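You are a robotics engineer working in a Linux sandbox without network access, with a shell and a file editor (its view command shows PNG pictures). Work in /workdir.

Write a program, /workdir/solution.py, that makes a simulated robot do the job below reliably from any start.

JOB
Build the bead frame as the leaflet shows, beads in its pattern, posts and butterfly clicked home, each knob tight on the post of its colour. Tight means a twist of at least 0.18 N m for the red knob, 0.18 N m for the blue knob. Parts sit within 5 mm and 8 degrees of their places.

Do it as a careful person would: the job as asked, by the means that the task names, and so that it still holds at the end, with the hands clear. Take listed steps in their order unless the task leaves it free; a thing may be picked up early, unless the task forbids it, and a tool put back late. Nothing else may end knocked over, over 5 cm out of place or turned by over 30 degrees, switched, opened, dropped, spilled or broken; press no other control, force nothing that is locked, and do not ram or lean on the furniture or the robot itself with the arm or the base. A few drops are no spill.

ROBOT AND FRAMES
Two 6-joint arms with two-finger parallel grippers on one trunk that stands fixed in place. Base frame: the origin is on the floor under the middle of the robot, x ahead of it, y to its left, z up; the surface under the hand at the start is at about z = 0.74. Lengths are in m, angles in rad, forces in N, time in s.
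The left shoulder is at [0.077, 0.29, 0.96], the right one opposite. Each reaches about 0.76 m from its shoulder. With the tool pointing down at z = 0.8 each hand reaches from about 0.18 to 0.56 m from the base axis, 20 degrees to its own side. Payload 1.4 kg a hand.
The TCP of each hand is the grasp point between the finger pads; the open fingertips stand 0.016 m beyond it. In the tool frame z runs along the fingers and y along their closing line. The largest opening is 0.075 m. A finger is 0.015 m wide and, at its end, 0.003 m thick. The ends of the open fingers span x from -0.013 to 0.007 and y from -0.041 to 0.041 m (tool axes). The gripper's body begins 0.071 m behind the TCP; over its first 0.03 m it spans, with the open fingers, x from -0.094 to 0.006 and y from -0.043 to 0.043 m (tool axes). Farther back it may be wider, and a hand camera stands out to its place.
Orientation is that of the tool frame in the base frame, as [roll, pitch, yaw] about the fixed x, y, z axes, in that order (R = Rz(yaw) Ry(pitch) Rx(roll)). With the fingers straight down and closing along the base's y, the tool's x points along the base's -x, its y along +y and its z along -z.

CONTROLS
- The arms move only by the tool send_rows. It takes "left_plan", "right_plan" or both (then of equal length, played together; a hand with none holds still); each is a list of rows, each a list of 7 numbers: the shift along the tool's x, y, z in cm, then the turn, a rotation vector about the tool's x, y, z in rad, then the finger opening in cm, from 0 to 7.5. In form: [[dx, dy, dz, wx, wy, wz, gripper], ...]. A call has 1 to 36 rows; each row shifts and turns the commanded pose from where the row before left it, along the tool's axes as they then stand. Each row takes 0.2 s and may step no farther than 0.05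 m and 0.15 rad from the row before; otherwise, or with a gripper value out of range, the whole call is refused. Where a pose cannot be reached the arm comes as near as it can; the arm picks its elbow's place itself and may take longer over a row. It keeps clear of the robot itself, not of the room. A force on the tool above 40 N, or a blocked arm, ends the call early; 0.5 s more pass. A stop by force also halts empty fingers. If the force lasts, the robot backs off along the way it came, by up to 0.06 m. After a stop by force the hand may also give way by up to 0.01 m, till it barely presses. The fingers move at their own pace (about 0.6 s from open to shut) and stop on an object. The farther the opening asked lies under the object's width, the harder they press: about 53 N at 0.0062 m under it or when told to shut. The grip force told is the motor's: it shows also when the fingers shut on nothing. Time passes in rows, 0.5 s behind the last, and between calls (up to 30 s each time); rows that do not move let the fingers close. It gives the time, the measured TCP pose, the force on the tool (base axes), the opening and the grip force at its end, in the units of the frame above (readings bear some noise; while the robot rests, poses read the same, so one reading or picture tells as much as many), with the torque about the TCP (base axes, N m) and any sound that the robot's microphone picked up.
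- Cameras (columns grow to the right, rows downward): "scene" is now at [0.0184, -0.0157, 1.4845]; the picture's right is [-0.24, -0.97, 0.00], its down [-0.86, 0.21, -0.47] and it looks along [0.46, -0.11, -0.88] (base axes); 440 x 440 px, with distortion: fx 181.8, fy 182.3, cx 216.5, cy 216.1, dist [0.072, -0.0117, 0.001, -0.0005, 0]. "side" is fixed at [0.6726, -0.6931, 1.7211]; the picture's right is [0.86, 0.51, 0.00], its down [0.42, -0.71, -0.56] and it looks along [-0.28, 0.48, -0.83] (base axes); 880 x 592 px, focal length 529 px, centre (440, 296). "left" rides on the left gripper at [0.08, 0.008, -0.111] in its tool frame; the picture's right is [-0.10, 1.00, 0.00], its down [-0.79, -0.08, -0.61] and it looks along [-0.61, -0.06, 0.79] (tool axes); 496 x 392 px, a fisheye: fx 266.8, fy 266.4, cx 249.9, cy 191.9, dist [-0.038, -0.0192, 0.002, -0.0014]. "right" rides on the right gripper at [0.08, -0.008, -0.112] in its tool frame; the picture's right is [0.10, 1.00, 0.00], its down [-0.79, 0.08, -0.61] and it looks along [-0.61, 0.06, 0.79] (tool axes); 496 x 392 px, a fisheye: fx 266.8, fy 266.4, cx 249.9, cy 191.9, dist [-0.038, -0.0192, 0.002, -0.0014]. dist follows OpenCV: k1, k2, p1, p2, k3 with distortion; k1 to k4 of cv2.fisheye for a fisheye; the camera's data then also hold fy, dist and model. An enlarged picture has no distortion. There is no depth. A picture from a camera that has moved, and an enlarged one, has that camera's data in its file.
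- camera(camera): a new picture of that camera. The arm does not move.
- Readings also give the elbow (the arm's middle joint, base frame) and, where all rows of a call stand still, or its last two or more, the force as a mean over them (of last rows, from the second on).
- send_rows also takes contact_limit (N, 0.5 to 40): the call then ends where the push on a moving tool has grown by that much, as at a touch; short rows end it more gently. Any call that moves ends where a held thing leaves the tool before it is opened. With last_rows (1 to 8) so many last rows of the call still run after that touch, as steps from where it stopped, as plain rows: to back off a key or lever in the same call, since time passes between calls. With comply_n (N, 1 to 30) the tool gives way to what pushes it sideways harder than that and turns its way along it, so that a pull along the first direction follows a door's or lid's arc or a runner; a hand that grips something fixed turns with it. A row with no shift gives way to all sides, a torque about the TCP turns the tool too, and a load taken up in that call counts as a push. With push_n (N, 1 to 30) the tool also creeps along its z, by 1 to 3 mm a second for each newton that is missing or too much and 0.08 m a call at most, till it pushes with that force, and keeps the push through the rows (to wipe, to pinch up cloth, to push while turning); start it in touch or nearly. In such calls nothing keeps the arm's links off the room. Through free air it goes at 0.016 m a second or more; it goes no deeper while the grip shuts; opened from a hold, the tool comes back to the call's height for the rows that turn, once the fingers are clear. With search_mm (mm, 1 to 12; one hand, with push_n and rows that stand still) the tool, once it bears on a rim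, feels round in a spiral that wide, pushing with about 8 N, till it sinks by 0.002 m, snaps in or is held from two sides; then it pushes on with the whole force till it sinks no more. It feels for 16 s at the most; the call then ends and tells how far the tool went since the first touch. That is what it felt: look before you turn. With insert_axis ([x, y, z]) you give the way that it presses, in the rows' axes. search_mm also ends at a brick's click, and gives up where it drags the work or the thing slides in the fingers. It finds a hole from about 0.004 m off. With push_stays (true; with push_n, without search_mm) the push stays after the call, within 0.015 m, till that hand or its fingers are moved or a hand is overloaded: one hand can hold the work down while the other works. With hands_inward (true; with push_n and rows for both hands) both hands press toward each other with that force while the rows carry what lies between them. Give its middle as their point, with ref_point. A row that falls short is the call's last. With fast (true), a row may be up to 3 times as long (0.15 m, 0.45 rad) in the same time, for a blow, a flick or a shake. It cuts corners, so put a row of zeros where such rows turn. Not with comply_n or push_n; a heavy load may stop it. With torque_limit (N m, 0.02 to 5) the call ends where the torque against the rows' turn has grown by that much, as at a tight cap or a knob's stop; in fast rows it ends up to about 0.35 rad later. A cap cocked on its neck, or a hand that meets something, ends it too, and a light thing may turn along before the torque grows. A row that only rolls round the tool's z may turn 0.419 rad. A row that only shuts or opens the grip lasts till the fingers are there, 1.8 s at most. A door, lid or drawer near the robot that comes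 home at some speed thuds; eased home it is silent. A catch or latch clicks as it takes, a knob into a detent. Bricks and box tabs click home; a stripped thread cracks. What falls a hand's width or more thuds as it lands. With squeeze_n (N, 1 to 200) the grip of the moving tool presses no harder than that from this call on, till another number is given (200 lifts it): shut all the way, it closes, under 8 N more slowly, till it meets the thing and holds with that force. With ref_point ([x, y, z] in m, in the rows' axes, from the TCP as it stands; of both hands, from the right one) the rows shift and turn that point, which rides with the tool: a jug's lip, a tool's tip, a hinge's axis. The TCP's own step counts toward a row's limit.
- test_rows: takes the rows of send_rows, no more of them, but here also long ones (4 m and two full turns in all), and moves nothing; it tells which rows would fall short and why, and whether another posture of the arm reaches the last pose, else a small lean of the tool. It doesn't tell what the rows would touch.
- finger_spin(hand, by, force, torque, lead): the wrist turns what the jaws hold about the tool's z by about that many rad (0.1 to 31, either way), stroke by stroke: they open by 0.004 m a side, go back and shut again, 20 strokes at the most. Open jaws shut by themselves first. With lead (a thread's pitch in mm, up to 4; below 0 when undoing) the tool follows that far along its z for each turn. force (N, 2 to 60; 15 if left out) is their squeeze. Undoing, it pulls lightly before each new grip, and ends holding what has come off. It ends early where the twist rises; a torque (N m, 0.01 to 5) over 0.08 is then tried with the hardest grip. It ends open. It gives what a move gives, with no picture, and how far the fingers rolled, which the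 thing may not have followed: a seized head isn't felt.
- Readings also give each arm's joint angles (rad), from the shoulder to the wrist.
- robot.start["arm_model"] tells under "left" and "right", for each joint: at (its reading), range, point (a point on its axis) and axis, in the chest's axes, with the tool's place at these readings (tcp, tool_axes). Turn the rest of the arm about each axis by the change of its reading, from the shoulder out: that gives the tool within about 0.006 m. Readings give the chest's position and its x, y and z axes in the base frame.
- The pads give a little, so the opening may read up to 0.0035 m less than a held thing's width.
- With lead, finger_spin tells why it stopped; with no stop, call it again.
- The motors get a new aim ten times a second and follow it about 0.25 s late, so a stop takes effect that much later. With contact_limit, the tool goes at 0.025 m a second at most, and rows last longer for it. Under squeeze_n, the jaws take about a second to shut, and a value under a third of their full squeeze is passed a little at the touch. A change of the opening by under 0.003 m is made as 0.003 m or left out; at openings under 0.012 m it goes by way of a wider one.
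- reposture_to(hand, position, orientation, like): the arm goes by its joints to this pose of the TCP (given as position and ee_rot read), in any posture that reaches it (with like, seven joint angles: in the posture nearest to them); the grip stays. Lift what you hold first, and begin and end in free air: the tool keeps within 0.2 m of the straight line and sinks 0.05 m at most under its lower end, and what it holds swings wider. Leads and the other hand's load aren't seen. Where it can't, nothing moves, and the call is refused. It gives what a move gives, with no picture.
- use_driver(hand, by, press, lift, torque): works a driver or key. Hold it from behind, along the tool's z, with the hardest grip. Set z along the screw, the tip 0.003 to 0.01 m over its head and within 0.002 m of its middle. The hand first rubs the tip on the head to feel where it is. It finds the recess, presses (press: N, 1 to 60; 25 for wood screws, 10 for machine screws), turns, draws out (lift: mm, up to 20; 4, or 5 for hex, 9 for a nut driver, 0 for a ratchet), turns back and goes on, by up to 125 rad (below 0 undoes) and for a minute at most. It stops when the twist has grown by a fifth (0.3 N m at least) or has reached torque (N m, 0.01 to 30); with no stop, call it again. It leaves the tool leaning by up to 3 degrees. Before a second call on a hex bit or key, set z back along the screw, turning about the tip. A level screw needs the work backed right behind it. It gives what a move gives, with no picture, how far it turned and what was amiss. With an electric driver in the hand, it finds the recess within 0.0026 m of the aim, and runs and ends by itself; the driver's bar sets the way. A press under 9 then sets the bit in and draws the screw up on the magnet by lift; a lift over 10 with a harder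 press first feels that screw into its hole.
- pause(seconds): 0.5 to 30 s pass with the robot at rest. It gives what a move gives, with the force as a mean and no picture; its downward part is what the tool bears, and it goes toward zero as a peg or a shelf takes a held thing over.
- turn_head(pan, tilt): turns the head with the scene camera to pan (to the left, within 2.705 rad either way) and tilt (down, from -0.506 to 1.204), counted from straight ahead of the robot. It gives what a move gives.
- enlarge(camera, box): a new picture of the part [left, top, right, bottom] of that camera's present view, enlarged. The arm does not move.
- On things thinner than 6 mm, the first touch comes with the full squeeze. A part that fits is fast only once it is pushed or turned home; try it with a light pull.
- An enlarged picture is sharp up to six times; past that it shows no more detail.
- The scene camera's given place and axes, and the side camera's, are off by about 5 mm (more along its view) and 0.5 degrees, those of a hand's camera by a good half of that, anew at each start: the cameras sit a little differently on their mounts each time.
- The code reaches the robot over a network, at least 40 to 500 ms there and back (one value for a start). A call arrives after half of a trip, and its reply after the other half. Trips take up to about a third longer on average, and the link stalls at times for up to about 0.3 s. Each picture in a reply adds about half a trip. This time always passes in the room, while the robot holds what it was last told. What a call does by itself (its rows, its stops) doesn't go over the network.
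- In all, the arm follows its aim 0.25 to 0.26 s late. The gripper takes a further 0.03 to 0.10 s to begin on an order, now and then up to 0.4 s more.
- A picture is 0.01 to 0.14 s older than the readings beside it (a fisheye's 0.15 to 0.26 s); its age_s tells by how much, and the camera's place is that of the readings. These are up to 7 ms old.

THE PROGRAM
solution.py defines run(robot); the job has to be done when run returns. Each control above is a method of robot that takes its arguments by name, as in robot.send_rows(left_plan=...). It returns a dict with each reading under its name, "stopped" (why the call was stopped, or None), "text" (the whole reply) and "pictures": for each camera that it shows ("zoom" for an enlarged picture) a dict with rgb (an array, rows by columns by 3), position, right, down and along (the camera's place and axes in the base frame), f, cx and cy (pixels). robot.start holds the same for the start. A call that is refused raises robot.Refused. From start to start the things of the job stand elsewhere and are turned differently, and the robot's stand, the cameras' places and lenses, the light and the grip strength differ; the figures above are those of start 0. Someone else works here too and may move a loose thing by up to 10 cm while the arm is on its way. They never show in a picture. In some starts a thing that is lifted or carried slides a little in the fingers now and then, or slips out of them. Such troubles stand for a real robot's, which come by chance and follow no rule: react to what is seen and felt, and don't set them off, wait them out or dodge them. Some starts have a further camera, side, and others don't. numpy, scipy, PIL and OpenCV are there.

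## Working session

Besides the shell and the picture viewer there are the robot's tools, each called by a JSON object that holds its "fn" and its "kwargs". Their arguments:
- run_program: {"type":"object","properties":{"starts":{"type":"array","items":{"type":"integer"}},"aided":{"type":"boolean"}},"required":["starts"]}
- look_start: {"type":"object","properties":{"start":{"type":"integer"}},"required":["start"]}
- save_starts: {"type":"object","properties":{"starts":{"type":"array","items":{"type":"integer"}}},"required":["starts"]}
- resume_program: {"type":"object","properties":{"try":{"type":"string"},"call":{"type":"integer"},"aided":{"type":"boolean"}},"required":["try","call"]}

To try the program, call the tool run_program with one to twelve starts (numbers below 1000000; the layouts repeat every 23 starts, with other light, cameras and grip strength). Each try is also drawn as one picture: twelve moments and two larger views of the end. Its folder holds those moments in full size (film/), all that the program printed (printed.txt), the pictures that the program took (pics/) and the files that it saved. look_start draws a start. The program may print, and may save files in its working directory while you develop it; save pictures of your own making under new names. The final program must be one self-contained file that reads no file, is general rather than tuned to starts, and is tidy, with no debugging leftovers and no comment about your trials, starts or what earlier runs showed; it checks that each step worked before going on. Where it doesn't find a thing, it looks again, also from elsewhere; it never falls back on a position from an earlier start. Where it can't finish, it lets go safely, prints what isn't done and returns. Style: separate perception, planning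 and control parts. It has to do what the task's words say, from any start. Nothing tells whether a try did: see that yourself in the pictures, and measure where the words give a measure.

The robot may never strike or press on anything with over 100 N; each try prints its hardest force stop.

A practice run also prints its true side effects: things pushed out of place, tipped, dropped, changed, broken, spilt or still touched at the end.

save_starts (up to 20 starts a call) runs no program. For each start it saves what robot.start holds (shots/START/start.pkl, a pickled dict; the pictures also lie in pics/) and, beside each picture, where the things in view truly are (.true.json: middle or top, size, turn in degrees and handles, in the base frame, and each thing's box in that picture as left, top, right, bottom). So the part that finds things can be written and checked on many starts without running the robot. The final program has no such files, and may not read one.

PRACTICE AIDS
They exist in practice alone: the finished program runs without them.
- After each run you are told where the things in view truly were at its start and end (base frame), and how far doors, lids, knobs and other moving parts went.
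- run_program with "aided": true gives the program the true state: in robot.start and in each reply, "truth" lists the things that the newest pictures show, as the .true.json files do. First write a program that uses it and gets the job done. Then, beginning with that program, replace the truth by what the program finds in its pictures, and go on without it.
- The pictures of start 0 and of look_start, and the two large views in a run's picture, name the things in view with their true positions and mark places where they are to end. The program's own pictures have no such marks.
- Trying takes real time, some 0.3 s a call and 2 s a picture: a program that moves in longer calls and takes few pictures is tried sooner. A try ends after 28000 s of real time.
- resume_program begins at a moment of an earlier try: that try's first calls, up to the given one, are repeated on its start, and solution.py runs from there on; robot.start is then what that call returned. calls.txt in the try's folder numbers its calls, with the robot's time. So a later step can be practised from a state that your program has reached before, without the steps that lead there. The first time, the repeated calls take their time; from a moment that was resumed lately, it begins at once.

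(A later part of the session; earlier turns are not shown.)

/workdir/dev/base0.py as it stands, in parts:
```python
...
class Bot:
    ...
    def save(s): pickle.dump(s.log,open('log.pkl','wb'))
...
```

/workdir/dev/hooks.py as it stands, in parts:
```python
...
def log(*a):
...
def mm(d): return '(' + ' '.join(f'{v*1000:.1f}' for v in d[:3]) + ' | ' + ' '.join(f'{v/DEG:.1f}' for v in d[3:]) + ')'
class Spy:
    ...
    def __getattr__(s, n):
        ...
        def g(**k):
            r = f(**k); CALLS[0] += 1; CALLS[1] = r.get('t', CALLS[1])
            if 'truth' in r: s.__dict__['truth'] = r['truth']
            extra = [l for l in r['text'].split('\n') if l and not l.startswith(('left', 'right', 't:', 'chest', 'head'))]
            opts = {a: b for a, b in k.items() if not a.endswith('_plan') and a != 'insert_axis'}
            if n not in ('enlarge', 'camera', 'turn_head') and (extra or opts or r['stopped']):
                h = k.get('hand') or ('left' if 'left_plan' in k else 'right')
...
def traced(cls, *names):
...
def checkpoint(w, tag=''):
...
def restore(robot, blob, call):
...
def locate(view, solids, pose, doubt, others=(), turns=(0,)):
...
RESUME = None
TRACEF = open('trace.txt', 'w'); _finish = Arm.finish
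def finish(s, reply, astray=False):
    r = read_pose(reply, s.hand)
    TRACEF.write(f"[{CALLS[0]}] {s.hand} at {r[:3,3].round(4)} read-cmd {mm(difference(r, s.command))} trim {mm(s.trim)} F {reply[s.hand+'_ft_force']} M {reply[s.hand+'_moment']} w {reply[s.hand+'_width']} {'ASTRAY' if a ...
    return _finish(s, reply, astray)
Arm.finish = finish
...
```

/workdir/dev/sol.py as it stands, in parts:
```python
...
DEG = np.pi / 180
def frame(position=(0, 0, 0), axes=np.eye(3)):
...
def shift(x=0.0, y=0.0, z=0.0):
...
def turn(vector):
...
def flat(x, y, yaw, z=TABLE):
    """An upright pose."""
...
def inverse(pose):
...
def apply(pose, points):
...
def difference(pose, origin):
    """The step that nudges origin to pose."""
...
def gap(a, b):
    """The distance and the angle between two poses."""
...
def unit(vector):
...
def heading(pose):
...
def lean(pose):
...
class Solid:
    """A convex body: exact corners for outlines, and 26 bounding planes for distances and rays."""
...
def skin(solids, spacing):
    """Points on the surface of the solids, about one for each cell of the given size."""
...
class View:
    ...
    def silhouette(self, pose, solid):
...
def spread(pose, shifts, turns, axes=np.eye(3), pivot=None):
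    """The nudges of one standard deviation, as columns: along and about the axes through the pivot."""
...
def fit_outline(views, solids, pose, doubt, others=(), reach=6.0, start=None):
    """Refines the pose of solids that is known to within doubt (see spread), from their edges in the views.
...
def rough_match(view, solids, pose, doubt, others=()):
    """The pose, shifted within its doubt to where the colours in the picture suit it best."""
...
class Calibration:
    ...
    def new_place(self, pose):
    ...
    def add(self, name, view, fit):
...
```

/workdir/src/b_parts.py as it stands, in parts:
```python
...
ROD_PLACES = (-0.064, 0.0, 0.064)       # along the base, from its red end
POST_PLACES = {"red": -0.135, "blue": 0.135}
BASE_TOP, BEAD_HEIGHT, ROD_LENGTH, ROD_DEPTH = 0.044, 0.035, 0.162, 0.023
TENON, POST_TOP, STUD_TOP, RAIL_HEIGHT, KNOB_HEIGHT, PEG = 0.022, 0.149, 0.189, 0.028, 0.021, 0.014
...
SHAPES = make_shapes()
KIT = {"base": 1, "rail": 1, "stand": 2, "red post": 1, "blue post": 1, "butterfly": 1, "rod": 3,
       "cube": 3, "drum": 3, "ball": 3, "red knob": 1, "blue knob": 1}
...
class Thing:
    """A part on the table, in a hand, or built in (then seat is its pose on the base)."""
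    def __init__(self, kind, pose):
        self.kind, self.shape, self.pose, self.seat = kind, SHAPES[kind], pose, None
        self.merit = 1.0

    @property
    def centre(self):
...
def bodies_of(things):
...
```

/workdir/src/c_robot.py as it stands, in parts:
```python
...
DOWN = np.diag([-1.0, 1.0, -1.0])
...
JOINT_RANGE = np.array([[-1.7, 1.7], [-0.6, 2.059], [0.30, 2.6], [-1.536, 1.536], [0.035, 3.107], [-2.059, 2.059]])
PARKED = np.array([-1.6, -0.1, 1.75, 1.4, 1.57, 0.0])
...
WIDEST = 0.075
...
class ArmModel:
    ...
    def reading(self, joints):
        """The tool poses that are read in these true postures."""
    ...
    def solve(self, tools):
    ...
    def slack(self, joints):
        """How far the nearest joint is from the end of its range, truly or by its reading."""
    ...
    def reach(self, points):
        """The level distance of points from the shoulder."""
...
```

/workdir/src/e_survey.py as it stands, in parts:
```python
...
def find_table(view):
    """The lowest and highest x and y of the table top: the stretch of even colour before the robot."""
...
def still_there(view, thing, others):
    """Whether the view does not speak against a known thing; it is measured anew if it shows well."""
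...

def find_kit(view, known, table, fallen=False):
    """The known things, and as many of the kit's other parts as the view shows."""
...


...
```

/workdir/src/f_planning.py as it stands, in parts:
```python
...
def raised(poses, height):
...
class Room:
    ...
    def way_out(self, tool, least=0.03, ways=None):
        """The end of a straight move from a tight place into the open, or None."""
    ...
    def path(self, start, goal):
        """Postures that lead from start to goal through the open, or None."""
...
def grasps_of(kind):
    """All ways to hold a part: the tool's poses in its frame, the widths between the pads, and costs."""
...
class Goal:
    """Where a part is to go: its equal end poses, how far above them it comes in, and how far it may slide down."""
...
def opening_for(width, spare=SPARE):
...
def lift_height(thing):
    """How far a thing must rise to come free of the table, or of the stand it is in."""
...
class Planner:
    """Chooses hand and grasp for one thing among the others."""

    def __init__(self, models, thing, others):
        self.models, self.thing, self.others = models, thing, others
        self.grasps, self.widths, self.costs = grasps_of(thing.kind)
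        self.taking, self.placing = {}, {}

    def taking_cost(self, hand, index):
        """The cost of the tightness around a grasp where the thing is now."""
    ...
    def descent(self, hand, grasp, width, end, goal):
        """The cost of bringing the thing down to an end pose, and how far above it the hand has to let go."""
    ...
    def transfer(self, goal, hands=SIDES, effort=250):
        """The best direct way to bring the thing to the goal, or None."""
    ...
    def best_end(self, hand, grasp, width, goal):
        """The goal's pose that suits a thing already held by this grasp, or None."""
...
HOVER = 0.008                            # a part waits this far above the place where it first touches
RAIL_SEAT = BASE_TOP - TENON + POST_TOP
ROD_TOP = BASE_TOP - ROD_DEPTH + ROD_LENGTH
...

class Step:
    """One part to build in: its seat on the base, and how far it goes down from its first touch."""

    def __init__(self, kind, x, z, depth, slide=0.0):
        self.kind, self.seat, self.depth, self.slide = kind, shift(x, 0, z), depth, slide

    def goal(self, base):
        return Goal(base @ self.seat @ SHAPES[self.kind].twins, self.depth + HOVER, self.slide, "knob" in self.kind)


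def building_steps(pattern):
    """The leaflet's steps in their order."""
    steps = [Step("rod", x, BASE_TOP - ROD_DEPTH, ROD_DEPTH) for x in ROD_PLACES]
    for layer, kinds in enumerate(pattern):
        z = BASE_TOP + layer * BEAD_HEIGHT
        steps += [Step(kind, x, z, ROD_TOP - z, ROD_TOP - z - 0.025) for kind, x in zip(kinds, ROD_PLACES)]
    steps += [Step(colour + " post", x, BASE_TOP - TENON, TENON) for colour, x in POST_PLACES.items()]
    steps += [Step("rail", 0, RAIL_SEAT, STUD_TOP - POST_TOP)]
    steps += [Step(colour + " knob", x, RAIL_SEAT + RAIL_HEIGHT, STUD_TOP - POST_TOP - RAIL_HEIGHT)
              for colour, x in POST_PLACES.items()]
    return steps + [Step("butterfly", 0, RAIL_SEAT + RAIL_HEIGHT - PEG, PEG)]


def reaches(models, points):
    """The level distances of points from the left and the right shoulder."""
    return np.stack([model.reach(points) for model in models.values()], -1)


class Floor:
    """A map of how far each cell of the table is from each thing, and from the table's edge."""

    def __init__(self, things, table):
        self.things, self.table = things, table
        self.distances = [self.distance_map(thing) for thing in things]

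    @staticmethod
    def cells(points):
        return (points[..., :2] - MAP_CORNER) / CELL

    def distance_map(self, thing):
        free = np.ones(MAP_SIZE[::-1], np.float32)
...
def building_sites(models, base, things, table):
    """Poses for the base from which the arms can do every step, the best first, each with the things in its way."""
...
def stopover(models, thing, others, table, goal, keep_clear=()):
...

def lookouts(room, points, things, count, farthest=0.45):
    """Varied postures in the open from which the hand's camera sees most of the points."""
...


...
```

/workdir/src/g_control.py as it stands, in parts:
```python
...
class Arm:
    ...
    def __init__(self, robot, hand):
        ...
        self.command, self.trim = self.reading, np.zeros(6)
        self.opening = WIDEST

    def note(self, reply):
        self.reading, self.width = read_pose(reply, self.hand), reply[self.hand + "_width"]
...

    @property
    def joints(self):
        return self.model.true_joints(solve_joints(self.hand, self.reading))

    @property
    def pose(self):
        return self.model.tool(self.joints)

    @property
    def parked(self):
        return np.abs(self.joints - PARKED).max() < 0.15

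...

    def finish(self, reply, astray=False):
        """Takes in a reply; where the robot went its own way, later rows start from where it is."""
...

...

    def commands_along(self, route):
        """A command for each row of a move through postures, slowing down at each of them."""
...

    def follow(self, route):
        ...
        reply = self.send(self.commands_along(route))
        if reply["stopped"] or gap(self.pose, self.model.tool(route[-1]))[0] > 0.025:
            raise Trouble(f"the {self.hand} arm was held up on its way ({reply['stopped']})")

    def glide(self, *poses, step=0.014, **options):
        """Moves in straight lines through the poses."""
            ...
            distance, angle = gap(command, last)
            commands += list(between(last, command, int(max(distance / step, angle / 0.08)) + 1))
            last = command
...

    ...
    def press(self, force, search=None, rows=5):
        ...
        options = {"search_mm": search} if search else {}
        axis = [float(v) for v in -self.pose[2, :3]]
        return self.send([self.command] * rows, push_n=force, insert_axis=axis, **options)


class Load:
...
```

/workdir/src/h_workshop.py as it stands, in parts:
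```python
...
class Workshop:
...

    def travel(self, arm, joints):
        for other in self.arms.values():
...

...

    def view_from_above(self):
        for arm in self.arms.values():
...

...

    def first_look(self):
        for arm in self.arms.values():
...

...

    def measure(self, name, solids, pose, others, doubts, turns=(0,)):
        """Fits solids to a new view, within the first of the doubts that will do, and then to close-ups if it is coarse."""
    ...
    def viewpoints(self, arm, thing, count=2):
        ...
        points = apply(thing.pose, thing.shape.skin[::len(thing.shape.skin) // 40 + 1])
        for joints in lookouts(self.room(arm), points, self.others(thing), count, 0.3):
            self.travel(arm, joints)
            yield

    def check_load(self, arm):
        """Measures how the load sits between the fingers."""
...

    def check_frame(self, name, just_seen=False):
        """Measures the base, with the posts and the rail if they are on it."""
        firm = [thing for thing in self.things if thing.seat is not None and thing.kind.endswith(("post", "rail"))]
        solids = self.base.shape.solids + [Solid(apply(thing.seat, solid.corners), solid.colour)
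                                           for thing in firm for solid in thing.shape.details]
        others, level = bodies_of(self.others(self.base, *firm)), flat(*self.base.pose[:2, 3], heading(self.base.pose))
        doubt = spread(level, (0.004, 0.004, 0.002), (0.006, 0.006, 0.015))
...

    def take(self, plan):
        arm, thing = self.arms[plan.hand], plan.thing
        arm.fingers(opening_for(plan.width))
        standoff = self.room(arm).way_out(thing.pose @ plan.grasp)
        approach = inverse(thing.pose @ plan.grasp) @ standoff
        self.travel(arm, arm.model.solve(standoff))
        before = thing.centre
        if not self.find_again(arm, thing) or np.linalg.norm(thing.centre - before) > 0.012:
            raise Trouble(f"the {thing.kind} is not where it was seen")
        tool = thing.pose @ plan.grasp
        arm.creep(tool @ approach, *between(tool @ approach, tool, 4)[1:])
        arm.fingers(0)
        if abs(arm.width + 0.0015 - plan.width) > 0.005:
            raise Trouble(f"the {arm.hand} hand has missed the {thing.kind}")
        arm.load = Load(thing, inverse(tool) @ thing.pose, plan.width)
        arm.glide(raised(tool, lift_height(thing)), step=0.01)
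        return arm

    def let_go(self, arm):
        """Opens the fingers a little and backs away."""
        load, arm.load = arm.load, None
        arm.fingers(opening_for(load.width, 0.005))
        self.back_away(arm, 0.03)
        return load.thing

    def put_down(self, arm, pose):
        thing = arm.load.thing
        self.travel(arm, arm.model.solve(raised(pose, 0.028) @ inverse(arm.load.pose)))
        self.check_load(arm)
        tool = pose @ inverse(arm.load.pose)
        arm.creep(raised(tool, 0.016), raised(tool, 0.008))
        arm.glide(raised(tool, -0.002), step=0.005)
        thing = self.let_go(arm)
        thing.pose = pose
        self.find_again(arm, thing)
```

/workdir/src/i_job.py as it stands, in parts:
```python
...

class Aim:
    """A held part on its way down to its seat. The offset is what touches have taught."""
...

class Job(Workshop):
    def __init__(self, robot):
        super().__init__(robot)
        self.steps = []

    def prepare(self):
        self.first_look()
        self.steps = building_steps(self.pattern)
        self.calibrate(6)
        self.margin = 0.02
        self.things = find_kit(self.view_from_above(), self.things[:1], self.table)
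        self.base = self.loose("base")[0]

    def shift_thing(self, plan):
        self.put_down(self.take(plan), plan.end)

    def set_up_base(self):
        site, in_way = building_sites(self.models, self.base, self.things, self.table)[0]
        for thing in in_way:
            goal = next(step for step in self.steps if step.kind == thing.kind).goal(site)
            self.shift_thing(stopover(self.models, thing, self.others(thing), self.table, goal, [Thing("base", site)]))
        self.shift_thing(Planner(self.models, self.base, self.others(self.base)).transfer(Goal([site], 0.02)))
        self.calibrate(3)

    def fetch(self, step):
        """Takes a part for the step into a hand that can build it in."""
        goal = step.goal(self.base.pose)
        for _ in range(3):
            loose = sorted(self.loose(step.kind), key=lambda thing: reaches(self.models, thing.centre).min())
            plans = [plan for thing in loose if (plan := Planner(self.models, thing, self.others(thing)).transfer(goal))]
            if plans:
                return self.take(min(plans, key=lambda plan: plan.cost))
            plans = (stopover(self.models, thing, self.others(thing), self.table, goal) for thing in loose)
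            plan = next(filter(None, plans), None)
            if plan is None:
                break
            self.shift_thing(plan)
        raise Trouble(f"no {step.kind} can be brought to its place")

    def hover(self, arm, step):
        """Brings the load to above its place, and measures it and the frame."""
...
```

View /workdir/runs/019_start2/film.png

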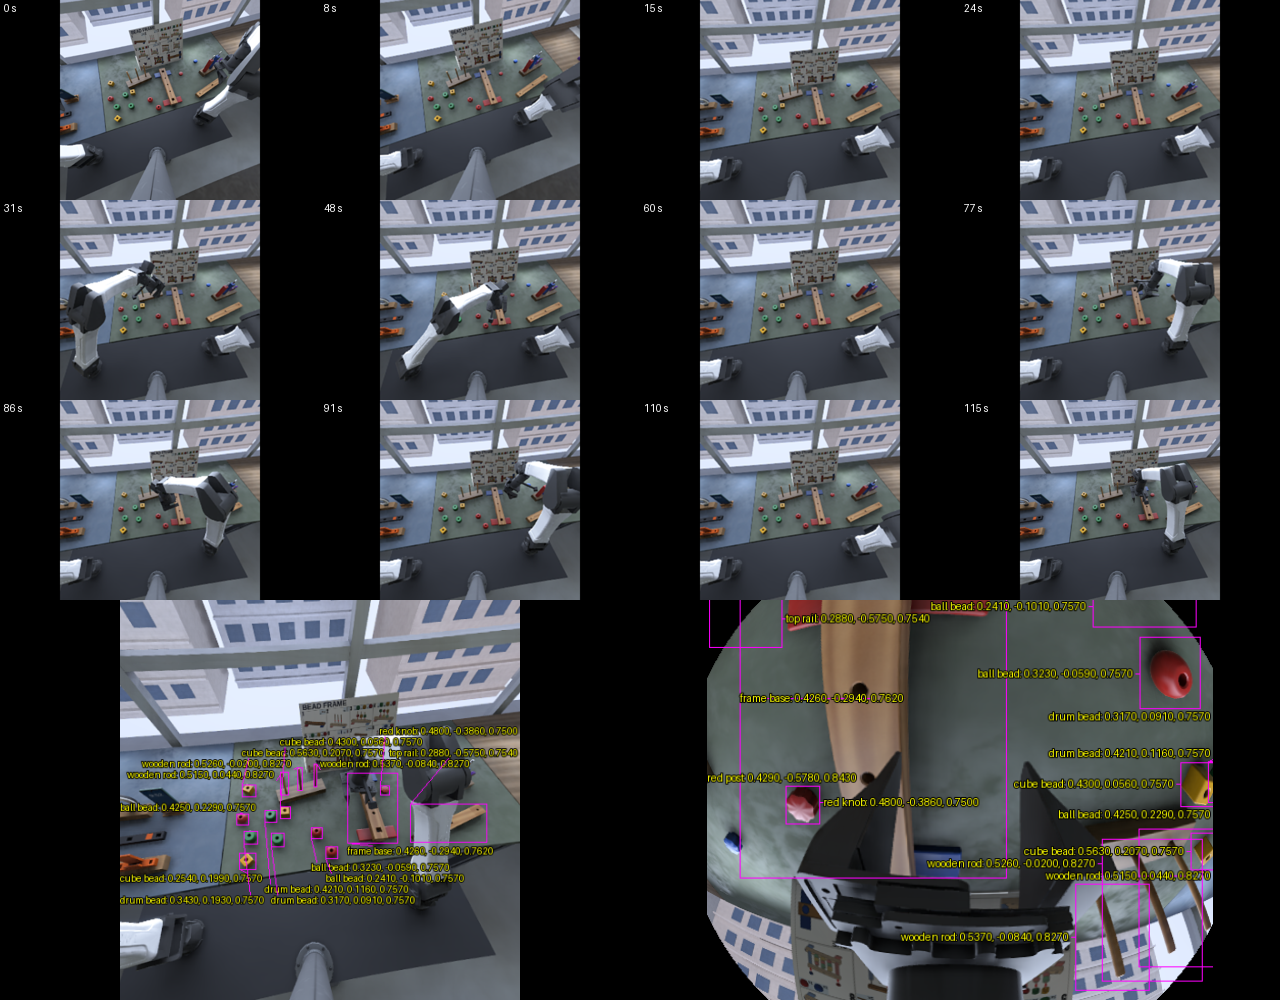

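```bash
cd /workdir && cat runs/0*/log.txt | grep "  call" | sed -e 's/^.* w [0-9.]* //' -e 's/[0-9][0-9.]*/N/g' | sort | uniq -c | sort -rn | cut -c1-330 | head -20
```

```text
    136 
     13 stopped in row N (right hand): the force on the tool changed by as much as was asked; the commanded pose now lies on the row's line, as far along as the tool got
     11 the right forearm leant on something, up to N N
      7 stopped in row N (left hand): the force on the tool changed by as much as was asked; the commanded pose now lies on the row's line, as far along as the tool got
      3 fingers rolled: N / strokes: N / stopped: the arm has no room for the strokes
      2 the right tool went since the first touch: [N, -N, -N]
      2 heard: snap
      2 fingers rolled: N / strokes: N
      1 the left tool went since the first touch: [-N, -N, -N] / stopped in row N (left hand): it sank and bears again, or is held from two sides; the commanded pose is now the measured one
      1 the left tool went since the first touch: [-N, -N, -N]
      1 stopped in row N (left hand): the torque grew by the amount asked; the commanded pose is now the measured one
```

```bash
cd /workdir && cp -r src /tmp/src_bak_1800 && python3 - <<'EOF'
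def sub(f,a,b,n=1):
    s=open(f).read(); assert s.count(a)>=1,(f,a); open(f,'w').write(s.replace(a,b,n))
def between(f,a,b,new):
    s=open(f).read(); i=s.index(a); j=s.index(b,i) if b else len(s); open(f,'w').write(s[:i]+new+s[j:])
G='src/g_control.py'
sub(G,'''        self.opening = WIDEST

    def note''','''        self.opening, self.snaps = WIDEST, 0

    def note''')
sub(G,'''    @property
    def parked(self):
        return np.abs(self.joints - PARKED).max() < 0.15
''','''    @property
    def parked(self):
        return np.abs(self.joints - PARKED).max() < 0.15

    @property
    def downward(self):
        """The direction in the readings that truly leads straight down."""
        high, low = self.model.reading(self.model.solve(np.array([self.pose, raised(self.pose, -0.005)])))
        return unit(low[:3, 3] - high[:3, 3])
''')
between(G,'    def finish(self','    def commands_along','''    def finish(self, reply, options):
        """Takes in a reply; where the robot went its own way, later rows start from where it is."""
        self.note(reply)
        self.snaps += "snap" in reply["text"]
        if "push_n" in options:
            self.command = frame(self.downward * (self.command[2, 3] - self.reading[2, 3])) @ self.command
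            self.trim[2] = 0
        if reply["stopped"] or "search_mm" in options or gap(self.reading, self.command)[0] > 0.04:
            self.command, self.trim = self.reading, np.zeros(6)
        if self.load and self.opening == 0 and self.width < self.load.width - 0.008:
            raise Trouble(f"the {self.load.thing.kind} has slipped out of the {self.hand} hand")

    def send(self, commands, **options):
        for first in range(0, len(commands), 36):
            reply = self.robot.send_rows(**{self.hand + "_plan": self.rows_to(commands[first:first + 36])}, **options)
            self.finish(reply, options)
            if reply["stopped"]:
                break
        return reply

''')
sub(G,'''        if reply["stopped"] or gap(self.pose, self.model.tool(route[-1]))[0] > 0.025:
            raise Trouble(f"the {self.hand} arm was held up on its way ({reply['stopped']})")

    def glide(self, *poses, step=0.014, **options):''','''        if reply["stopped"] or gap(self.pose, self.model.tool(route[-1]))[0] > 0.04:
            raise Trouble(f"the {self.hand} arm was held up on its way")

    def glide(self, *poses, step=0.014, swing=0.08, **options):''')
sub(G,'''angle / 0.08)) + 1))''','''angle / swing)) + 1))''')
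sub(G,'''        axis = [float(v) for v in -self.pose[2, :3]]''','''        axis = [float(v) for v in self.downward @ self.command[:3, :3]]''')

P='src/f_planning.py'
between(P,'class Step:','def reaches(','''class Step:
    """One part to build in, with its seat on the base.

    depth: how far it goes down from its first touch. short: how far above its seat a light push leaves it.
    slide: how far it may slide down by itself.
    """

    def __init__(self, kind, x, z, depth, short=0.0, slide=0.0):
        self.kind, self.seat, self.depth, self.short, self.slide = kind, shift(x, 0, z), depth, short, slide

    def goal(self, base):
        return Goal(base @ self.seat @ SHAPES[self.kind].twins, self.depth + HOVER, self.slide, "knob" in self.kind)


def building_steps(pattern):
    """The leaflet's steps in their order."""
    steps = [Step("rod", x, BASE_TOP - ROD_DEPTH, ROD_DEPTH) for x in ROD_PLACES]
    for layer, kinds in enumerate(pattern):
        z = BASE_TOP + layer * BEAD_HEIGHT
        steps += [Step(kind, x, z, ROD_TOP - z, slide=ROD_TOP - z - 0.025) for kind, x in zip(kinds, ROD_PLACES)]
    steps += [Step(colour + " post", x, BASE_TOP - TENON, TENON, 0.001) for colour, x in POST_PLACES.items()]
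    steps += [Step("rail", 0, RAIL_SEAT, STUD_TOP - POST_TOP)]
    steps += [Step(colour + " knob", x, RAIL_SEAT + RAIL_HEIGHT, STUD_TOP - POST_TOP - RAIL_HEIGHT, 0.0075)
              for colour, x in POST_PLACES.items()]
    return steps + [Step("butterfly", 0, RAIL_SEAT + RAIL_HEIGHT - PEG, PEG, 0.001)]


KNOB_GRASP = frame(Z * 0.022, DOWN)


def about_knob(knob, yaws):
    """Tool poses that hold the knob from above at these yaws."""
    return np.array([flat(*knob.pose[:2, 3], yaw, knob.pose[2, 3]) @ KNOB_GRASP for yaw in yaws])


def stroke(model, knob, tool, way):
    """Tool poses about the knob, from the tool's yaw to the end of the wrist's range; way is -1 for clockwise."""
    poses = about_knob(knob, heading(tool @ inverse(KNOB_GRASP)) + way * np.arange(0, 4.6, 0.06))
    joints = model.solve(poses)
    roll = joints[:, 5] * np.sign(np.median(np.diff(joints[:, 5])))
    others = model.slack(np.c_[joints[:, :5], np.zeros(len(joints))])
    return poses[:max(1, int(np.cumprod((roll < JOINT_RANGE[5, 1] - 0.2) & (others > 0.03)).sum()))]


''')
sub(P,'''    def __init__(self, models, thing, others):
        self.models, self.thing, self.others = models, thing, others
        self.grasps, self.widths, self.costs = grasps_of(thing.kind)
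''','''    def __init__(self, models, thing, others):
        self.models, self.thing, self.others = models, thing, others
        self.grasps, self.widths, self.costs = grasps_of(thing.kind)
        for failed in thing.failed_grasps:
            self.costs = self.costs + 2.0 * (np.einsum("nij,ij->n", self.grasps[:, :3, :3], failed[:3, :3]) > 2.85)
''')
sub('src/b_parts.py','''        self.merit = 1.0
''','''        self.merit, self.failed_grasps = 1.0, []
''')

E='src/e_survey.py'
sub(E,'''def find_kit(view,''','''def find_frame(view, solids, pose, others):
    """The pose of the base, with the solids built on it, where it may have been pushed some way; or None."""
    starts = [pose @ turn(Z * angle * DEG) for angle in (0, 12, -12, 24, -24, 36, -36)]
    best = None
    for start, place in [(pose, 0.004)] + [(start, 0.04) for start in starts]:
        fit = locate(view, solids, start, spread(start, (place, place, 0.001), (0.002, 0.002, 0.12)), others)
        best = fit if best is None or fit.support > best.support else best
        if best.support > 0.75:
            break
    return best.pose if best.support > 0.5 else None


def find_kit(view,''')

H='src/h_workshop.py'
between(H,'    def travel(self','    def view_from_above','''    def go(self, arm, joints):
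        route = self.room(arm).path(arm.joints, joints)
        if route is None:
            raise Trouble(f"there is no clear way for the {arm.hand} arm")
        arm.follow(route)

    def travel(self, arm, joints):
        """Moves one arm through the open, with the other out of its way."""
        for other in self.arms.values():
            if other is not arm:
                self.park(other)
        self.go(arm, joints)

    def park(self, arm):
        """Takes the arm out of the head's view; a load stays over the table."""
        if arm.load:
            self.go(arm, WAITING)
        elif not arm.parked:
            self.go(arm, PARKED)

    def back_away(self, arm, least=0.01):
        way = self.room(arm).way_out(arm.pose, least)
        if way is not None:
            arm.glide(way)

    # ---- looking ----

''')
between(H,'    def first_look','    def measure','''    def survey(self):
        """Reads the leaflet, and finds the table and what lies on it."""
        for arm in self.arms.values():
            if not arm.parked:
                arm.follow(np.array([arm.joints, np.r_[arm.joints[0], PARKED[1:]], PARKED]))
        for pan, tilt in ((0.0, 0.85), (0.25, 0.7), (-0.3, 0.7), HEAD):
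            self.cameras.turn_head(pan, tilt)
            self.pattern, pose = self.read_leaflet()
            if self.pattern:
                break
        self.cameras.turn_head(*HEAD)
        top = self.view_from_above()
        self.table = find_table(top)
        self.things = find_kit(top, [Thing("leaflet", flat(*pose[:2, 3], heading(pose)))], self.table)
        if not self.pattern or not self.loose("base"):
            raise Trouble("the leaflet's pattern or the base is not to be made out")
        self.base = self.loose("base")[0]

    def look_again(self):
        """Finds the frame anew, and the loose things that have left their places."""
        top = self.view_from_above()
        held = [arm.load.thing for arm in self.arms.values() if arm.load]
        built = [thing for thing in self.things if thing.seat is not None]
        kept = [thing for thing in self.others(self.base, *built)
                if thing.kind == "leaflet" or thing in held or still_there(top, thing, self.others(thing))]
        if self.base not in held:
            pose = find_frame(top, self.frame_solids(built), self.base.pose, bodies_of(kept))
            if pose is None:
                raise Trouble("the frame is not to be found")
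            self.set_base(flat(*pose[:2, 3], heading(pose)))
        self.things = find_kit(top, kept + [self.base] + built, self.table, fallen=True)

    def calibrate(self, count):
        """Shows the base to all cameras, to learn how the arms and the cameras truly stand."""
        base, calibration = self.base, self.cameras.calibration
        calibration.new_place(base.pose)
        others = bodies_of(self.others(base))
        for arm in self.arms.values():
            self.park(arm)
        view = self.cameras.look("scene", corners_of(base), 0.02)
        fit = fit_outline([view], base.shape.solids, base.pose, spread(base.pose, [0.01] * 3, [0.03] * 3), others)
        if fit.support < 0.4:
            raise Trouble("the base is not where it was seen")
        calibration.add("scene", view, fit)
        for arm in self.arms.values():
            todo = lookouts(self.room(arm), apply(base.pose, base.shape.skin[::25]), self.others(base), count)
            while todo:
                joints = todo.pop(int(np.argmin([np.abs(joints - arm.joints).max() for joints in todo])))
                if self.room(arm).path(arm.joints, joints) is None:
                    continue
                self.travel(arm, joints)
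                view = self.cameras.look(arm.hand, corners_of(base), 0.04)
                doubt = spread(base.pose, [0.012] * 3, [0.05] * 3, pivot=view.eye)
                start = rough_match(view, base.shape.solids, base.pose, doubt, others)
                fit = fit_outline([view], base.shape.solids, base.pose, doubt, others, 16.0, start)
                if fit.support > 0.5:
                    calibration.add(arm.hand, view, fit)
                    base.pose = calibration.solve()

''')
sub(H,'''        for joints in lookouts(self.room(arm), points, self.others(thing), count, 0.3):
            self.travel(arm, joints)
            yield
''','''        for joints in lookouts(self.room(arm), points, self.others(thing), count, 0.3):
            if self.room(arm).path(arm.joints, joints) is not None:
                self.travel(arm, joints)
                yield
''')
sub(H,'''    def check_frame(self, name, just_seen=False):''','''    def frame_solids(self, parts):
        return self.base.shape.solids + [Solid(apply(thing.seat, solid.corners), solid.colour)
                                         for thing in parts for solid in thing.shape.details]

    def check_frame(self, name, just_seen=False):''')
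sub(H,'''        solids = self.base.shape.solids + [Solid(apply(thing.seat, solid.corners), solid.colour)
                                           for thing in firm for solid in thing.shape.details]
''','''        solids = self.frame_solids(firm)
''')
between(H,'    def take(self, plan)',None,'''    def take(self, plan):
        """Comes up to the thing, looking twice whether it is still there, and lifts it."""
        arm, thing, seen = self.arms[plan.hand], plan.thing, plan.thing.centre
        arm.fingers(opening_for(plan.width))
        room, tool = self.room(arm), thing.pose @ plan.grasp
        stops = [inverse(tool) @ stop for least in (0.065, 0.03) if (stop := room.way_out(tool, least)) is not None]
        if not stops:
            raise Trouble(f"there is no way in to the {thing.kind}")
        self.travel(arm, arm.model.solve(tool @ stops[0]))
        found = self.find_again(arm, thing)
        if found and len(stops) > 1 and np.linalg.norm(thing.centre - seen) < 0.012:
            arm.creep(thing.pose @ plan.grasp @ stops[1])
            found = self.find_again(arm, thing)
        if not found or np.linalg.norm(thing.centre - seen) > 0.012:
            thing.failed_grasps.append(plan.grasp)
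            raise Trouble(f"the {thing.kind} is not where it was seen")
        tool = thing.pose @ plan.grasp
        arm.creep(*between(tool @ stops[-1], tool, 4))
        arm.fingers(0)
        if abs(arm.width + 0.0015 - plan.width) > 0.005:
            thing.failed_grasps.append(plan.grasp)
            raise Trouble(f"the {arm.hand} hand has missed the {thing.kind}")
        arm.load = Load(thing, inverse(tool) @ thing.pose, plan.width)
        lifted = raised(tool, lift_height(thing))
        arm.glide(lifted, step=0.01)
        if gap(arm.pose, lifted)[0] > 0.008:
            arm.creep(lifted, lifted)
        return arm

    def let_go(self, arm):
        """Opens the fingers a little and backs away."""
        load, arm.load = arm.load, None
        arm.fingers(opening_for(load.width, 0.005))
        self.back_away(arm, 0.03)
        return load.thing

    def put_down(self, arm, pose):
        self.travel(arm, arm.model.solve(raised(pose, 0.028) @ inverse(arm.load.pose)))
        self.check_load(arm)
        tool = pose @ inverse(arm.load.pose)
        arm.creep(raised(tool, 0.016), raised(tool, 0.008))
        arm.glide(raised(tool, -0.002), step=0.005)
        thing = self.let_go(arm)
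        thing.pose = pose
        if not any(self.find_again(arm, thing) for _ in self.viewpoints(arm, thing, 1)):
            raise Trouble(f"the {thing.kind} has not stayed where it was put")

    def recover(self):
        """Gets the hands clear after a mishap, and looks at the table anew."""
        for arm in self.arms.values():
            if arm.load and arm.width < arm.load.width - 0.008:
                self.things.remove(arm.load.thing)
                arm.load = None
            if not arm.parked:
                if not arm.load and arm.opening == 0:
                    arm.fingers(opening_for(arm.width, 0.006))
                self.back_away(arm, 0.0)
        self.look_again()
''')
sub('src/c_robot.py','''HOME = ''','''WAITING = np.array([-0.35, -0.05, 1.7, 1.2, 1.57, 0.0])
HEAD = (-0.15, 1.0)                      # pan and tilt that show the whole table
HOME = ''')

J='src/i_job.py'
between(J,'class Job(Workshop)',None,'''class Job(Workshop):
    def __init__(self, robot):
        super().__init__(robot)
        self.steps, self.done = [], 0

    def persist(self, action, *arguments, tries=6):
        """Does the action, recovering and beginning it again when it runs into trouble."""
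        for attempt in range(tries):
            try:
                if attempt and self.base:
                    self.recover()
                return action(*arguments)
            except (Trouble, self.robot.Refused) as trouble:
                print(f"Trouble: {trouble}.")
        raise Trouble("the same step has failed again and again")

    def do(self):
        self.persist(self.survey, tries=3)
        self.steps = building_steps(self.pattern)
        self.persist(self.calibrate, 6)
        self.margin = 0.02
        self.persist(self.look_again)
        self.persist(self.set_up_base)
        self.persist(self.calibrate, 3)
        for step in self.steps:
            self.persist(self.build, step)
            self.done += 1

    # ---- getting things ready ----

    def holder(self):
        return next((arm for arm in self.arms.values() if arm.load), None)

    def shift_thing(self, plan):
        if plan is None:
            raise Trouble("a thing that has to be moved is out of reach")
        self.put_down(self.take(plan), plan.end)

    def empty_hand(self):
        """Puts what is held on a free place of the table."""
        arm = self.holder()
        if arm:
            load = arm.load
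            self.check_load(arm)
            pose = resting_place(self.models, arm.hand, load, self.others(load.thing), self.table)
            if pose is None:
                raise Trouble(f"there is no place to put the {load.thing.kind}")
            self.put_down(arm, pose)

    def set_up_base(self):
        """Puts the base where both hands can work on it from above."""
        self.empty_hand()
        sites = building_sites(self.models, self.base, self.things, self.table)
        if not sites:
            raise Trouble("there is no room to build in")
        site, in_way = sites[0]
        for thing in in_way:
            goal = next(step for step in self.steps if step.kind == thing.kind).goal(site)
            self.shift_thing(stopover(self.models, thing, self.others(thing), self.table, goal, [Thing("base", site)]))
        self.shift_thing(Planner(self.models, self.base, self.others(self.base)).transfer(Goal([site], 0.02)))

    def fetch(self, step):
        """Gets a part for the step into a hand that can build it in."""
        goal, arm = step.goal(self.base.pose), self.holder()
        if arm and arm.load.thing.kind == step.kind and self.check_load(arm) and self.end_for(arm, goal) is not None:
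            return arm
        self.empty_hand()
        for _ in range(4):
            loose = sorted(self.loose(step.kind), key=lambda thing: reaches(self.models, thing.centre).min())
            plans = [plan for thing in loose if (plan := Planner(self.models, thing, self.others(thing)).transfer(goal))]
            if plans:
                return self.take(min(plans, key=lambda plan: plan.cost))
            if not loose:
                break
            self.shift_thing(next(filter(None, (
                stopover(self.models, thing, self.others(thing), self.table, goal) for thing in loose)), None))
        raise Trouble(f"no {step.kind} can be brought to its place")

    # ---- aiming ----

    def end_for(self, arm, goal):
        load = arm.load
        return Planner(self.models, load.thing, self.others(load.thing)).best_end(arm.hand, inverse(load.pose), load.width, goal)

    def hover(self, arm, step):
        """Brings the load to above its place, and measures it and the frame."""
        goal = step.goal(self.base.pose)
        for _ in range(2):
            end = self.end_for(arm, goal)
            if end is None:
                raise Trouble(f"the {step.kind} sits too far askew in the hand")
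            aim = Aim(arm, self.base, step, inverse(self.base.pose) @ end)
            tool, before = aim.tool(goal.rise + 0.016), arm.load.pose
            if step.kind != "rail":
                tool = showing_pose(self.room(arm), tool, arm.load, self.others(arm.load.thing), self.base.pose[:3, 1])
            self.travel(arm, arm.model.solve(tool))
            self.check_load(arm)
            if gap(before, arm.load.pose)[0] < 0.008 and gap(before, arm.load.pose)[1] < 0.1:
                break
        if not self.sight(aim):
            raise Trouble("the frame is not where it was seen")
        return aim

    def sight(self, aim, just_seen=False):
        """Measures the frame under the load. The rail hides it from the hand's camera, so the head's looks at both."""
        if aim.step.kind == "rail":
            return self.check_frame("scene", just_seen) and self.watch_load(aim.arm)
        return self.check_frame(aim.arm.hand, just_seen)

    def align(self, aim):
        """Sinks to just above the first touch, looking and correcting on the way."""
        arm, rise = aim.arm, aim.step.depth + HOVER
        arm.creep(aim.tool(rise + 0.010), aim.tool(rise + 0.006))
        for extra in (0.002, 0.0, -0.001, -0.002):
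            self.sight(aim, True)
            if extra == 0 and aim.step.kind != "rail":
                self.check_load(arm)
            log('  miss', mm(np.r_[aim.miss, difference(arm.pose, aim.tool(0))[3:]]))
            if extra <= 0 and aim.wide < (0.0015 if aim.step.slide else 0.0008):
                break
            arm.creep(aim.tool(rise + extra))

    def aim_at_rod(self, aim):
        """A rod leans a little in its hole; this aims a bead at its top."""
        rod = min((thing for thing in self.things if thing.kind == "rod"),
                  key=lambda thing: np.linalg.norm(thing.centre - (self.base.pose @ aim.seat)[:3, 3]))
        foot, top = sorted(apply(rod.pose, np.outer((0, ROD_LENGTH), Z)), key=lambda point: point[2])
        pose = self.examine(aim.arm.hand, rod, spread(rod.pose, [0.0003] * 3, (0.015, 0.015, 0.001), pivot=foot + Z * ROD_DEPTH / 2))
        if pose is not None:
            aim.offset = np.clip(apply(pose @ inverse(rod.pose), top) - top, -0.004, 0.004) * (1, 1, 0)

    # ---- building in ----

    def bear_down(self, aim, height, force=5):
        """Sinks with a light push till the part goes no farther or is at this height."""
        for _ in range(5):
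            before = aim.height
            aim.arm.press(force, rows=int(np.clip((before - height) / 0.002, 4, 16)))
            log('  bear', mm(np.r_[aim.miss, 0, 0, 0]))
            if before - aim.height < 0.001 or aim.height < height + 0.002 and aim.step.slide:
                break

    def draw_out(self, aim):
        aim.arm.glide(raised(aim.arm.pose, max(0.004, aim.step.depth + HOVER + 0.008 - aim.height)), step=0.008)

    def plug_in(self, aim):
        """Sets a part into its hole, or over its stud, as far as a light push takes it."""
        step = aim.step
        for _ in range(5):
            self.align(aim)
            self.bear_down(aim, step.short - 0.002)
            if step.short + 0.003 < aim.height < step.depth - 0.006:
                self.bear_down(aim, step.short, 9)
            if aim.height < step.short + min(0.005, (step.depth - step.short) / 2):
                return
            aim.learn(step.depth - 0.0005)
            log('LEARNED', aim.offset * 1000)
            self.draw_out(aim)
            self.check_load(aim.arm)
        raise Trouble(f"the {step.kind} does not go in")

    def thread_on(self, aim):
        """Puts a bead over its rod, and takes it down as far as the hand has room."""
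        arm, step, load = aim.arm, aim.step, aim.arm.load
        for _ in range(4):
            self.aim_at_rod(aim)
            self.align(aim)
            self.bear_down(aim, step.depth - 0.016)
            if aim.height > step.depth - 0.010:
                arm.press(6, 6)
                self.bear_down(aim, step.depth - 0.016)
            if aim.height < step.depth - 0.010:
                break
            self.draw_out(aim)
            self.check_load(arm)
        else:
            raise Trouble(f"the {step.kind} does not go over the rod")
        planner = Planner(self.models, load.thing, self.others(load.thing))
        height = planner.descent(arm.hand, inverse(load.pose), load.width, self.base.pose @ aim.seat, step.goal(self.base.pose))[1]
        aim.offset = np.zeros(3)
        arm.glide(aim.tool(min(height, step.depth - 0.02) + 0.002), step=0.005, contact_limit=14)
        log('  release', mm(np.r_[aim.miss, 0, 0, 0]), height)

    def click_home(self, aim, snaps):
        arm, start = aim.arm, aim.arm.pose
        for force in (12, 17, 22, 26, 30):
            if arm.snaps > snaps or np.linalg.norm(difference(arm.pose, start)[:2]) > 0.006:
                break
            arm.press(force)
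            log('  click', force, mm(np.r_[aim.miss, 0, 0, 0]))
        arm.press(1)
        if arm.snaps == snaps:
            raise Trouble(f"the {aim.step.kind} has not clicked home")

    def screw_tight(self, aim):
        """Turns the knob down stroke by stroke, then tightens it by the twist that the wrist feels."""
        arm, knob = aim.arm, aim.arm.load.thing
        arm.load, seat, drags = None, (self.base.pose @ aim.seat)[2, 3], []
        for _ in range(22):
            push = {"push_n": 3} if knob.pose[2, 3] - seat > aim.step.short - 0.0015 else {}
            reply = arm.glide(*stroke(arm.model, knob, arm.pose, -1)[::2], swing=0.14, torque_limit=0.12, **push)
            drags += [] if reply["stopped"] else [reply[arm.hand + "_moment"][2]]
            arm.fingers(0.048)
            arm.glide(*stroke(arm.model, knob, arm.pose, 1)[::2], swing=0.14)
            pose = self.examine(arm.hand, knob, spread(knob.pose, [0.003] * 3, (0.006, 0.006, 0.3), pivot=knob.centre))
            if pose is None:
                raise Trouble(f"the {knob.kind} has not stayed on its stud")
            knob.pose = pose
            log('  stroke', round((pose[2, 3] - seat) * 1000, 2), reply['stopped'], reply[arm.hand + "_moment"][2])
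            arm.creep(stroke(arm.model, knob, arm.pose, -1)[0])
            arm.fingers(0)
            if reply["stopped"] and pose[2, 3] - seat < 0.003:
                break
        arm.load = Load(knob, inverse(arm.pose) @ knob.pose, 0.034)
        drag, twists = np.clip(np.median(drags or [0.1]), 0.04, 0.25), [0.0]
        for tool in stroke(arm.model, knob, arm.pose, -1)[1:14]:
            twists.append(arm.glide(tool)[arm.hand + "_moment"][2] - drag)
            log('  twist', round(twists[-1], 2))
            if np.mean(twists[-2:]) > TWIST:
                return
        if np.mean(twists[-3:]) < 0.7 * TWIST:
            raise Trouble(f"the {knob.kind} does not get tight")

    def build(self, step):
        arm = self.fetch(step)
        aim, snaps = self.hover(arm, step), arm.snaps
        try:
            (self.thread_on if step.slide else self.plug_in)(aim)
            if step.kind.endswith(("post", "butterfly")):
                self.click_home(aim, snaps)
        except Trouble:
            if arm.width > arm.load.width - 0.008:
                self.draw_out(aim)
            raise
        if step.kind.endswith("knob"):
            self.screw_tight(aim)
        thing = arm.load.thing
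        thing.seat = aim.seat
        self.set_base(self.base.pose)
        self.let_go(arm)
        self.inspect(arm, thing)

    def inspect(self, arm, thing):
        """Looks whether a part that has been let go sits in its place."""
        for _ in self.viewpoints(arm, thing, 3):
            if self.check_frame(arm.hand) and self.find_again(arm, thing):
                off = thing.centre - apply(self.base.pose @ thing.seat, thing.shape.centre)
                log('RESULT', thing.kind, mm(np.r_[off, 0, 0, 0]))
                self.set_base(self.base.pose)
                if np.abs(off).max() < 0.005:
                    return
        self.things.remove(thing)
        raise Trouble(f"the {thing.kind} is not in its place")

    def wind_up(self):
        """Leaves the hands empty and clear, and says what is left to do."""
        for action in [self.empty_hand] + [functools.partial(self.park, arm) for arm in self.arms.values()]:
            try:
                action()
            except (Trouble, self.robot.Refused) as trouble:
                print(f"Trouble: {trouble}.")
        left = [step.kind for step in self.steps[self.done:]] if self.steps else ["everything"]
        print("Not built in: " + ", ".join(left) + "." if left else "The bead frame is built.")


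def run(robot):
    job = Job(robot)
    try:
        job.do()
    except Trouble as trouble:
        print(f"Giving up: {trouble}.")
    job.wind_up()
''')
sub(J,'''class Aim:''','''TWIST = 0.36                             # what a knob is tightened to: twice the twist asked for, as its reading is rough


class Aim:''')
sub(P,'''def lookouts(room''','''def resting_place(models, hand, load, others, table):
    """A free place on the table where the hand can put what it holds, or None."""
    shape, floor, options = load.thing.shape, Floor(others, table), []
    places = np.array([(x, y) for x in np.arange(0.22, 0.62, 0.02) for y in np.arange(-0.8, 0.6, 0.02)])
    places = places[np.abs(models[hand].reach(places) - 0.38) < 0.15]
    for rest, yaw in itertools.product(shape.rests, np.arange(0, 360, 30) * DEG):
        poses = np.array([shift(*place) for place in places]) @ flat(0, 0, yaw) @ rest
        room, edge = floor.room(shape, poses)
        costs = 5 * np.abs(models[hand].reach(places) - 0.36) + 60 * np.clip(0.07 - np.minimum(room.min(1), edge), 0, 1) + 3 * lean(rest)
        options += [(costs[i], poses[i]) for i in np.argsort(costs)[:12:4] if min(room[i].min(), edge[i]) > 0.015]
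    planner = Planner(models, load.thing, others)
    for _, pose in sorted(options, key=lambda option: option[0]):
        end = planner.best_end(hand, inverse(load.pose), load.width, Goal(pose @ shape.twins, 0.02))
        if end is not None:
            return end
    return None


def lookouts(room''')
EOF
python3 - <<'EOF'
s=open('/workdir/dev/hooks.py').read()
s=s.replace('''def finish(s, reply, astray=False):''','''def finish(s, reply, options):''').replace("{'ASTRAY' if astray else ''}","{'PUSH' if 'push_n' in options else ''}").replace("_finish(s, reply, astray)","_finish(s, reply, options)")
s=s.replace("""            if 'truth' in r: s.__dict__['truth'] = r['truth']
""","""            if 'truth' in r: watch(r['truth'])
""")
s=s.replace("if n not in ('enlarge', 'camera', 'turn_head') and (extra or opts or r['stopped']):","if n not in ('enlarge', 'camera', 'turn_head') and (extra or r['stopped']):")
s+='''TRUTH = {}
def watch(things):
    for name in {t['name'] for t in things}:
        for t in (t for t in things if t['name'] == name):
            c = np.array(t['centre']); known = TRUTH.setdefault(name, [])
            if not any(np.linalg.norm(c - k) < 0.004 for k in known):
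                known.append(c)
                if CALLS[0] > 30: log('    truth', name, t['centre'], 'yaw', t.get('yaw'), 'tilt', t.get('tilt'))
_print = print
def print(*a): log('PRINT', *a); (_print(*a) if not str(a[0]).startswith('Trouble') else None)
_build = Job.build
def build(s, step):
    log('BUILD', s.done, step.kind); _build(s, step); s.done += 1; checkpoint(s, 'built %d' % s.done); s.done -= 1
Job.build = build
traced(Workshop, 'take', 'put_down', 'recover', 'look_again', 'calibrate')
traced(Job, 'hover', 'set_up_base', 'empty_hand')
_la = Workshop.look_again
def look_again(s):
    old = list(s.things); _la(s)
    log('  gone', [(t.kind, t.centre.round(3).tolist()) for t in old if t not in s.things], 'new', [(t.kind, t.centre.round(3).tolist(), round(lean(t.pose) / DEG), round(t.merit, 2)) for t in s.things if t not in old],
        'missing', [k for k, n in KIT.items() if sum(t.kind == k for t in s.things) < n], 'base', s.base.pose[:2, 3], round(heading(s.base.pose) / DEG, 1))
    top = LAST_TOP[0]; im = np.ascontiguousarray(np.clip(top.rgb, 0, 255).astype(np.uint8))
    for b in bodies_of(s.things): cv2.polylines(im, [np.round(np.clip(top.silhouette(*b), -3000, 3000) * 8).astype(np.int32)], True, (0, 255, 255), 1, cv2.LINE_AA, 3)
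    Image.fromarray(im).save(f't{CALLS[0]:04d}_top.jpg', quality=88)
Workshop.look_again = look_again
LAST_TOP = [None]; _top_view = top_view
def top_view(*a, **k): LAST_TOP[0] = _top_view(*a, **k); return LAST_TOP[0]
_take = Workshop.take
def take(s, plan):
    t = plan.thing.pose @ plan.grasp
    log('  plan', plan.hand, plan.thing.kind, plan.thing.centre.round(3), 'slant', round(np.arccos(-t[2, 2]) / DEG), 'cost', round(plan.cost, 1), 'to', plan.end[:3, 3].round(3)); return _take(s, plan)
Workshop.take = take
_run = run
def run(robot):
    t0 = time.time()
    try:
        if RESUME:
            job = restore(Spy(robot), *RESUME)
            for t in job.things: t.__dict__.setdefault('failed_grasps', [])
            if 'patch' in globals(): patch(job)
            try:
                for step in job.steps[job.done:]:
                    job.persist(job.build, step); job.done += 1
            except Trouble as trouble: print('Giving up', trouble)
            job.wind_up()
        else: _run(Spy(robot))
    except Exception:
        log(traceback.format_exc()); _print(traceback.format_exc()[-400:])
    log('real', round(time.time() - t0), 'cpu', round(time.process_time()))
'''
open('/workdir/dev/hooks.py','w').write(s)
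EOF
cat > dev/exp3.py <<'EOF'
def patch(job):
    job.done = 15; job.steps = building_steps(job.pattern)
    for a in job.arms.values(): a.snaps = 0
EOF
./build.sh dev/hooks.py dev/exp3.py runs/026_start0/ck0719.pkl
```

```text
(no output)
```

{"fn": "resume_program", "kwargs": {"try": "026_start0", "call": 719}}

```text
start 0: the program ran to its end; ended at 1250 s after 188 calls; force stops 1, the hardest at 67 N; side effects: bf knob red is still touched; picture: runs/029_start0/film.png
truly, at the start (base frame, m): frame base middle [0.468, -0.183, 0.762], turned -91.0 degrees; wooden rod middle [0.537, 0.181, 0.827], turned 177.0 degrees; wooden rod middle [0.534, 0.116, 0.827], turned 177.0 degrees; wooden rod middle [0.531, 0.051, 0.827], turned 177.0 degrees; ball bead middle [0.288, -0.102, 0.757], turned -140.0 degrees; ball bead middle [0.399, 0.05, 0.757], turned -10.0 degrees; ball bead middle [0.624, 0.166, 0.757], turned -168.0 degrees; cube bead middle [0.289, 0.246, 0.757], turned -87.0 degrees; cube bead middle [0.319, 0.364, 0.757], turned 53.0 degrees; cube bead middle [0.502, 0.268, 0.757], turned -24.0 degrees; drum bead middle [0.478, 0.343, 0.757], turned -124.0 degrees; drum bead middle [0.228, 0.032, 0.757], turned 132.0 degrees; drum bead middle [0.369, 0.294, 0.757], turned 169.0 degrees; top rail middle [0.247, -0.426, 0.754], turned -82.0 degrees; red post middle [0.524, -0.452, 0.843], turned -101.0 degrees; red knob middle [0.352, -0.306, 0.75], turned 63.0 degrees
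truly, at the end (base frame, m): frame base middle [0.316, 0.299, 0.796], turned -102.0 degrees; wooden rod middle [0.317, 0.35, 0.885], turned 43.0 degrees; wooden rod middle [0.304, 0.288, 0.874], turned -170.0 degrees; wooden rod middle [0.29, 0.226, 0.864], turned 35.0 degrees; ball bead middle [0.304, 0.288, 0.869], turned 161.0 degrees; ball bead middle [0.286, 0.221, 0.893], turned 113.0 degrees; ball bead middle [0.323, 0.355, 0.845], turned 108.0 degrees; cube bead middle [0.312, 0.347, 0.913], turned -102.0 degrees; cube bead middle [0.291, 0.226, 0.859], turned -14.0 degrees; cube bead middle [0.31, 0.294, 0.835], turned 167.0 degrees; drum bead middle [0.299, 0.285, 0.903], turned 45.0 degrees; drum bead middle [0.297, 0.231, 0.824], turned -61.0 degrees; drum bead middle [0.318, 0.35, 0.879], turned 157.0 degrees; top rail middle [0.291, 0.277, 0.957], turned 78.0 degrees; red post middle [0.33, 0.417, 0.911], turned -13.0 degrees; red knob middle [0.315, 0.405, 1.005], turned -3.0 degrees
Giving up the same step has failed again and again
Not built in: red knob, blue knob, butterfly.
```

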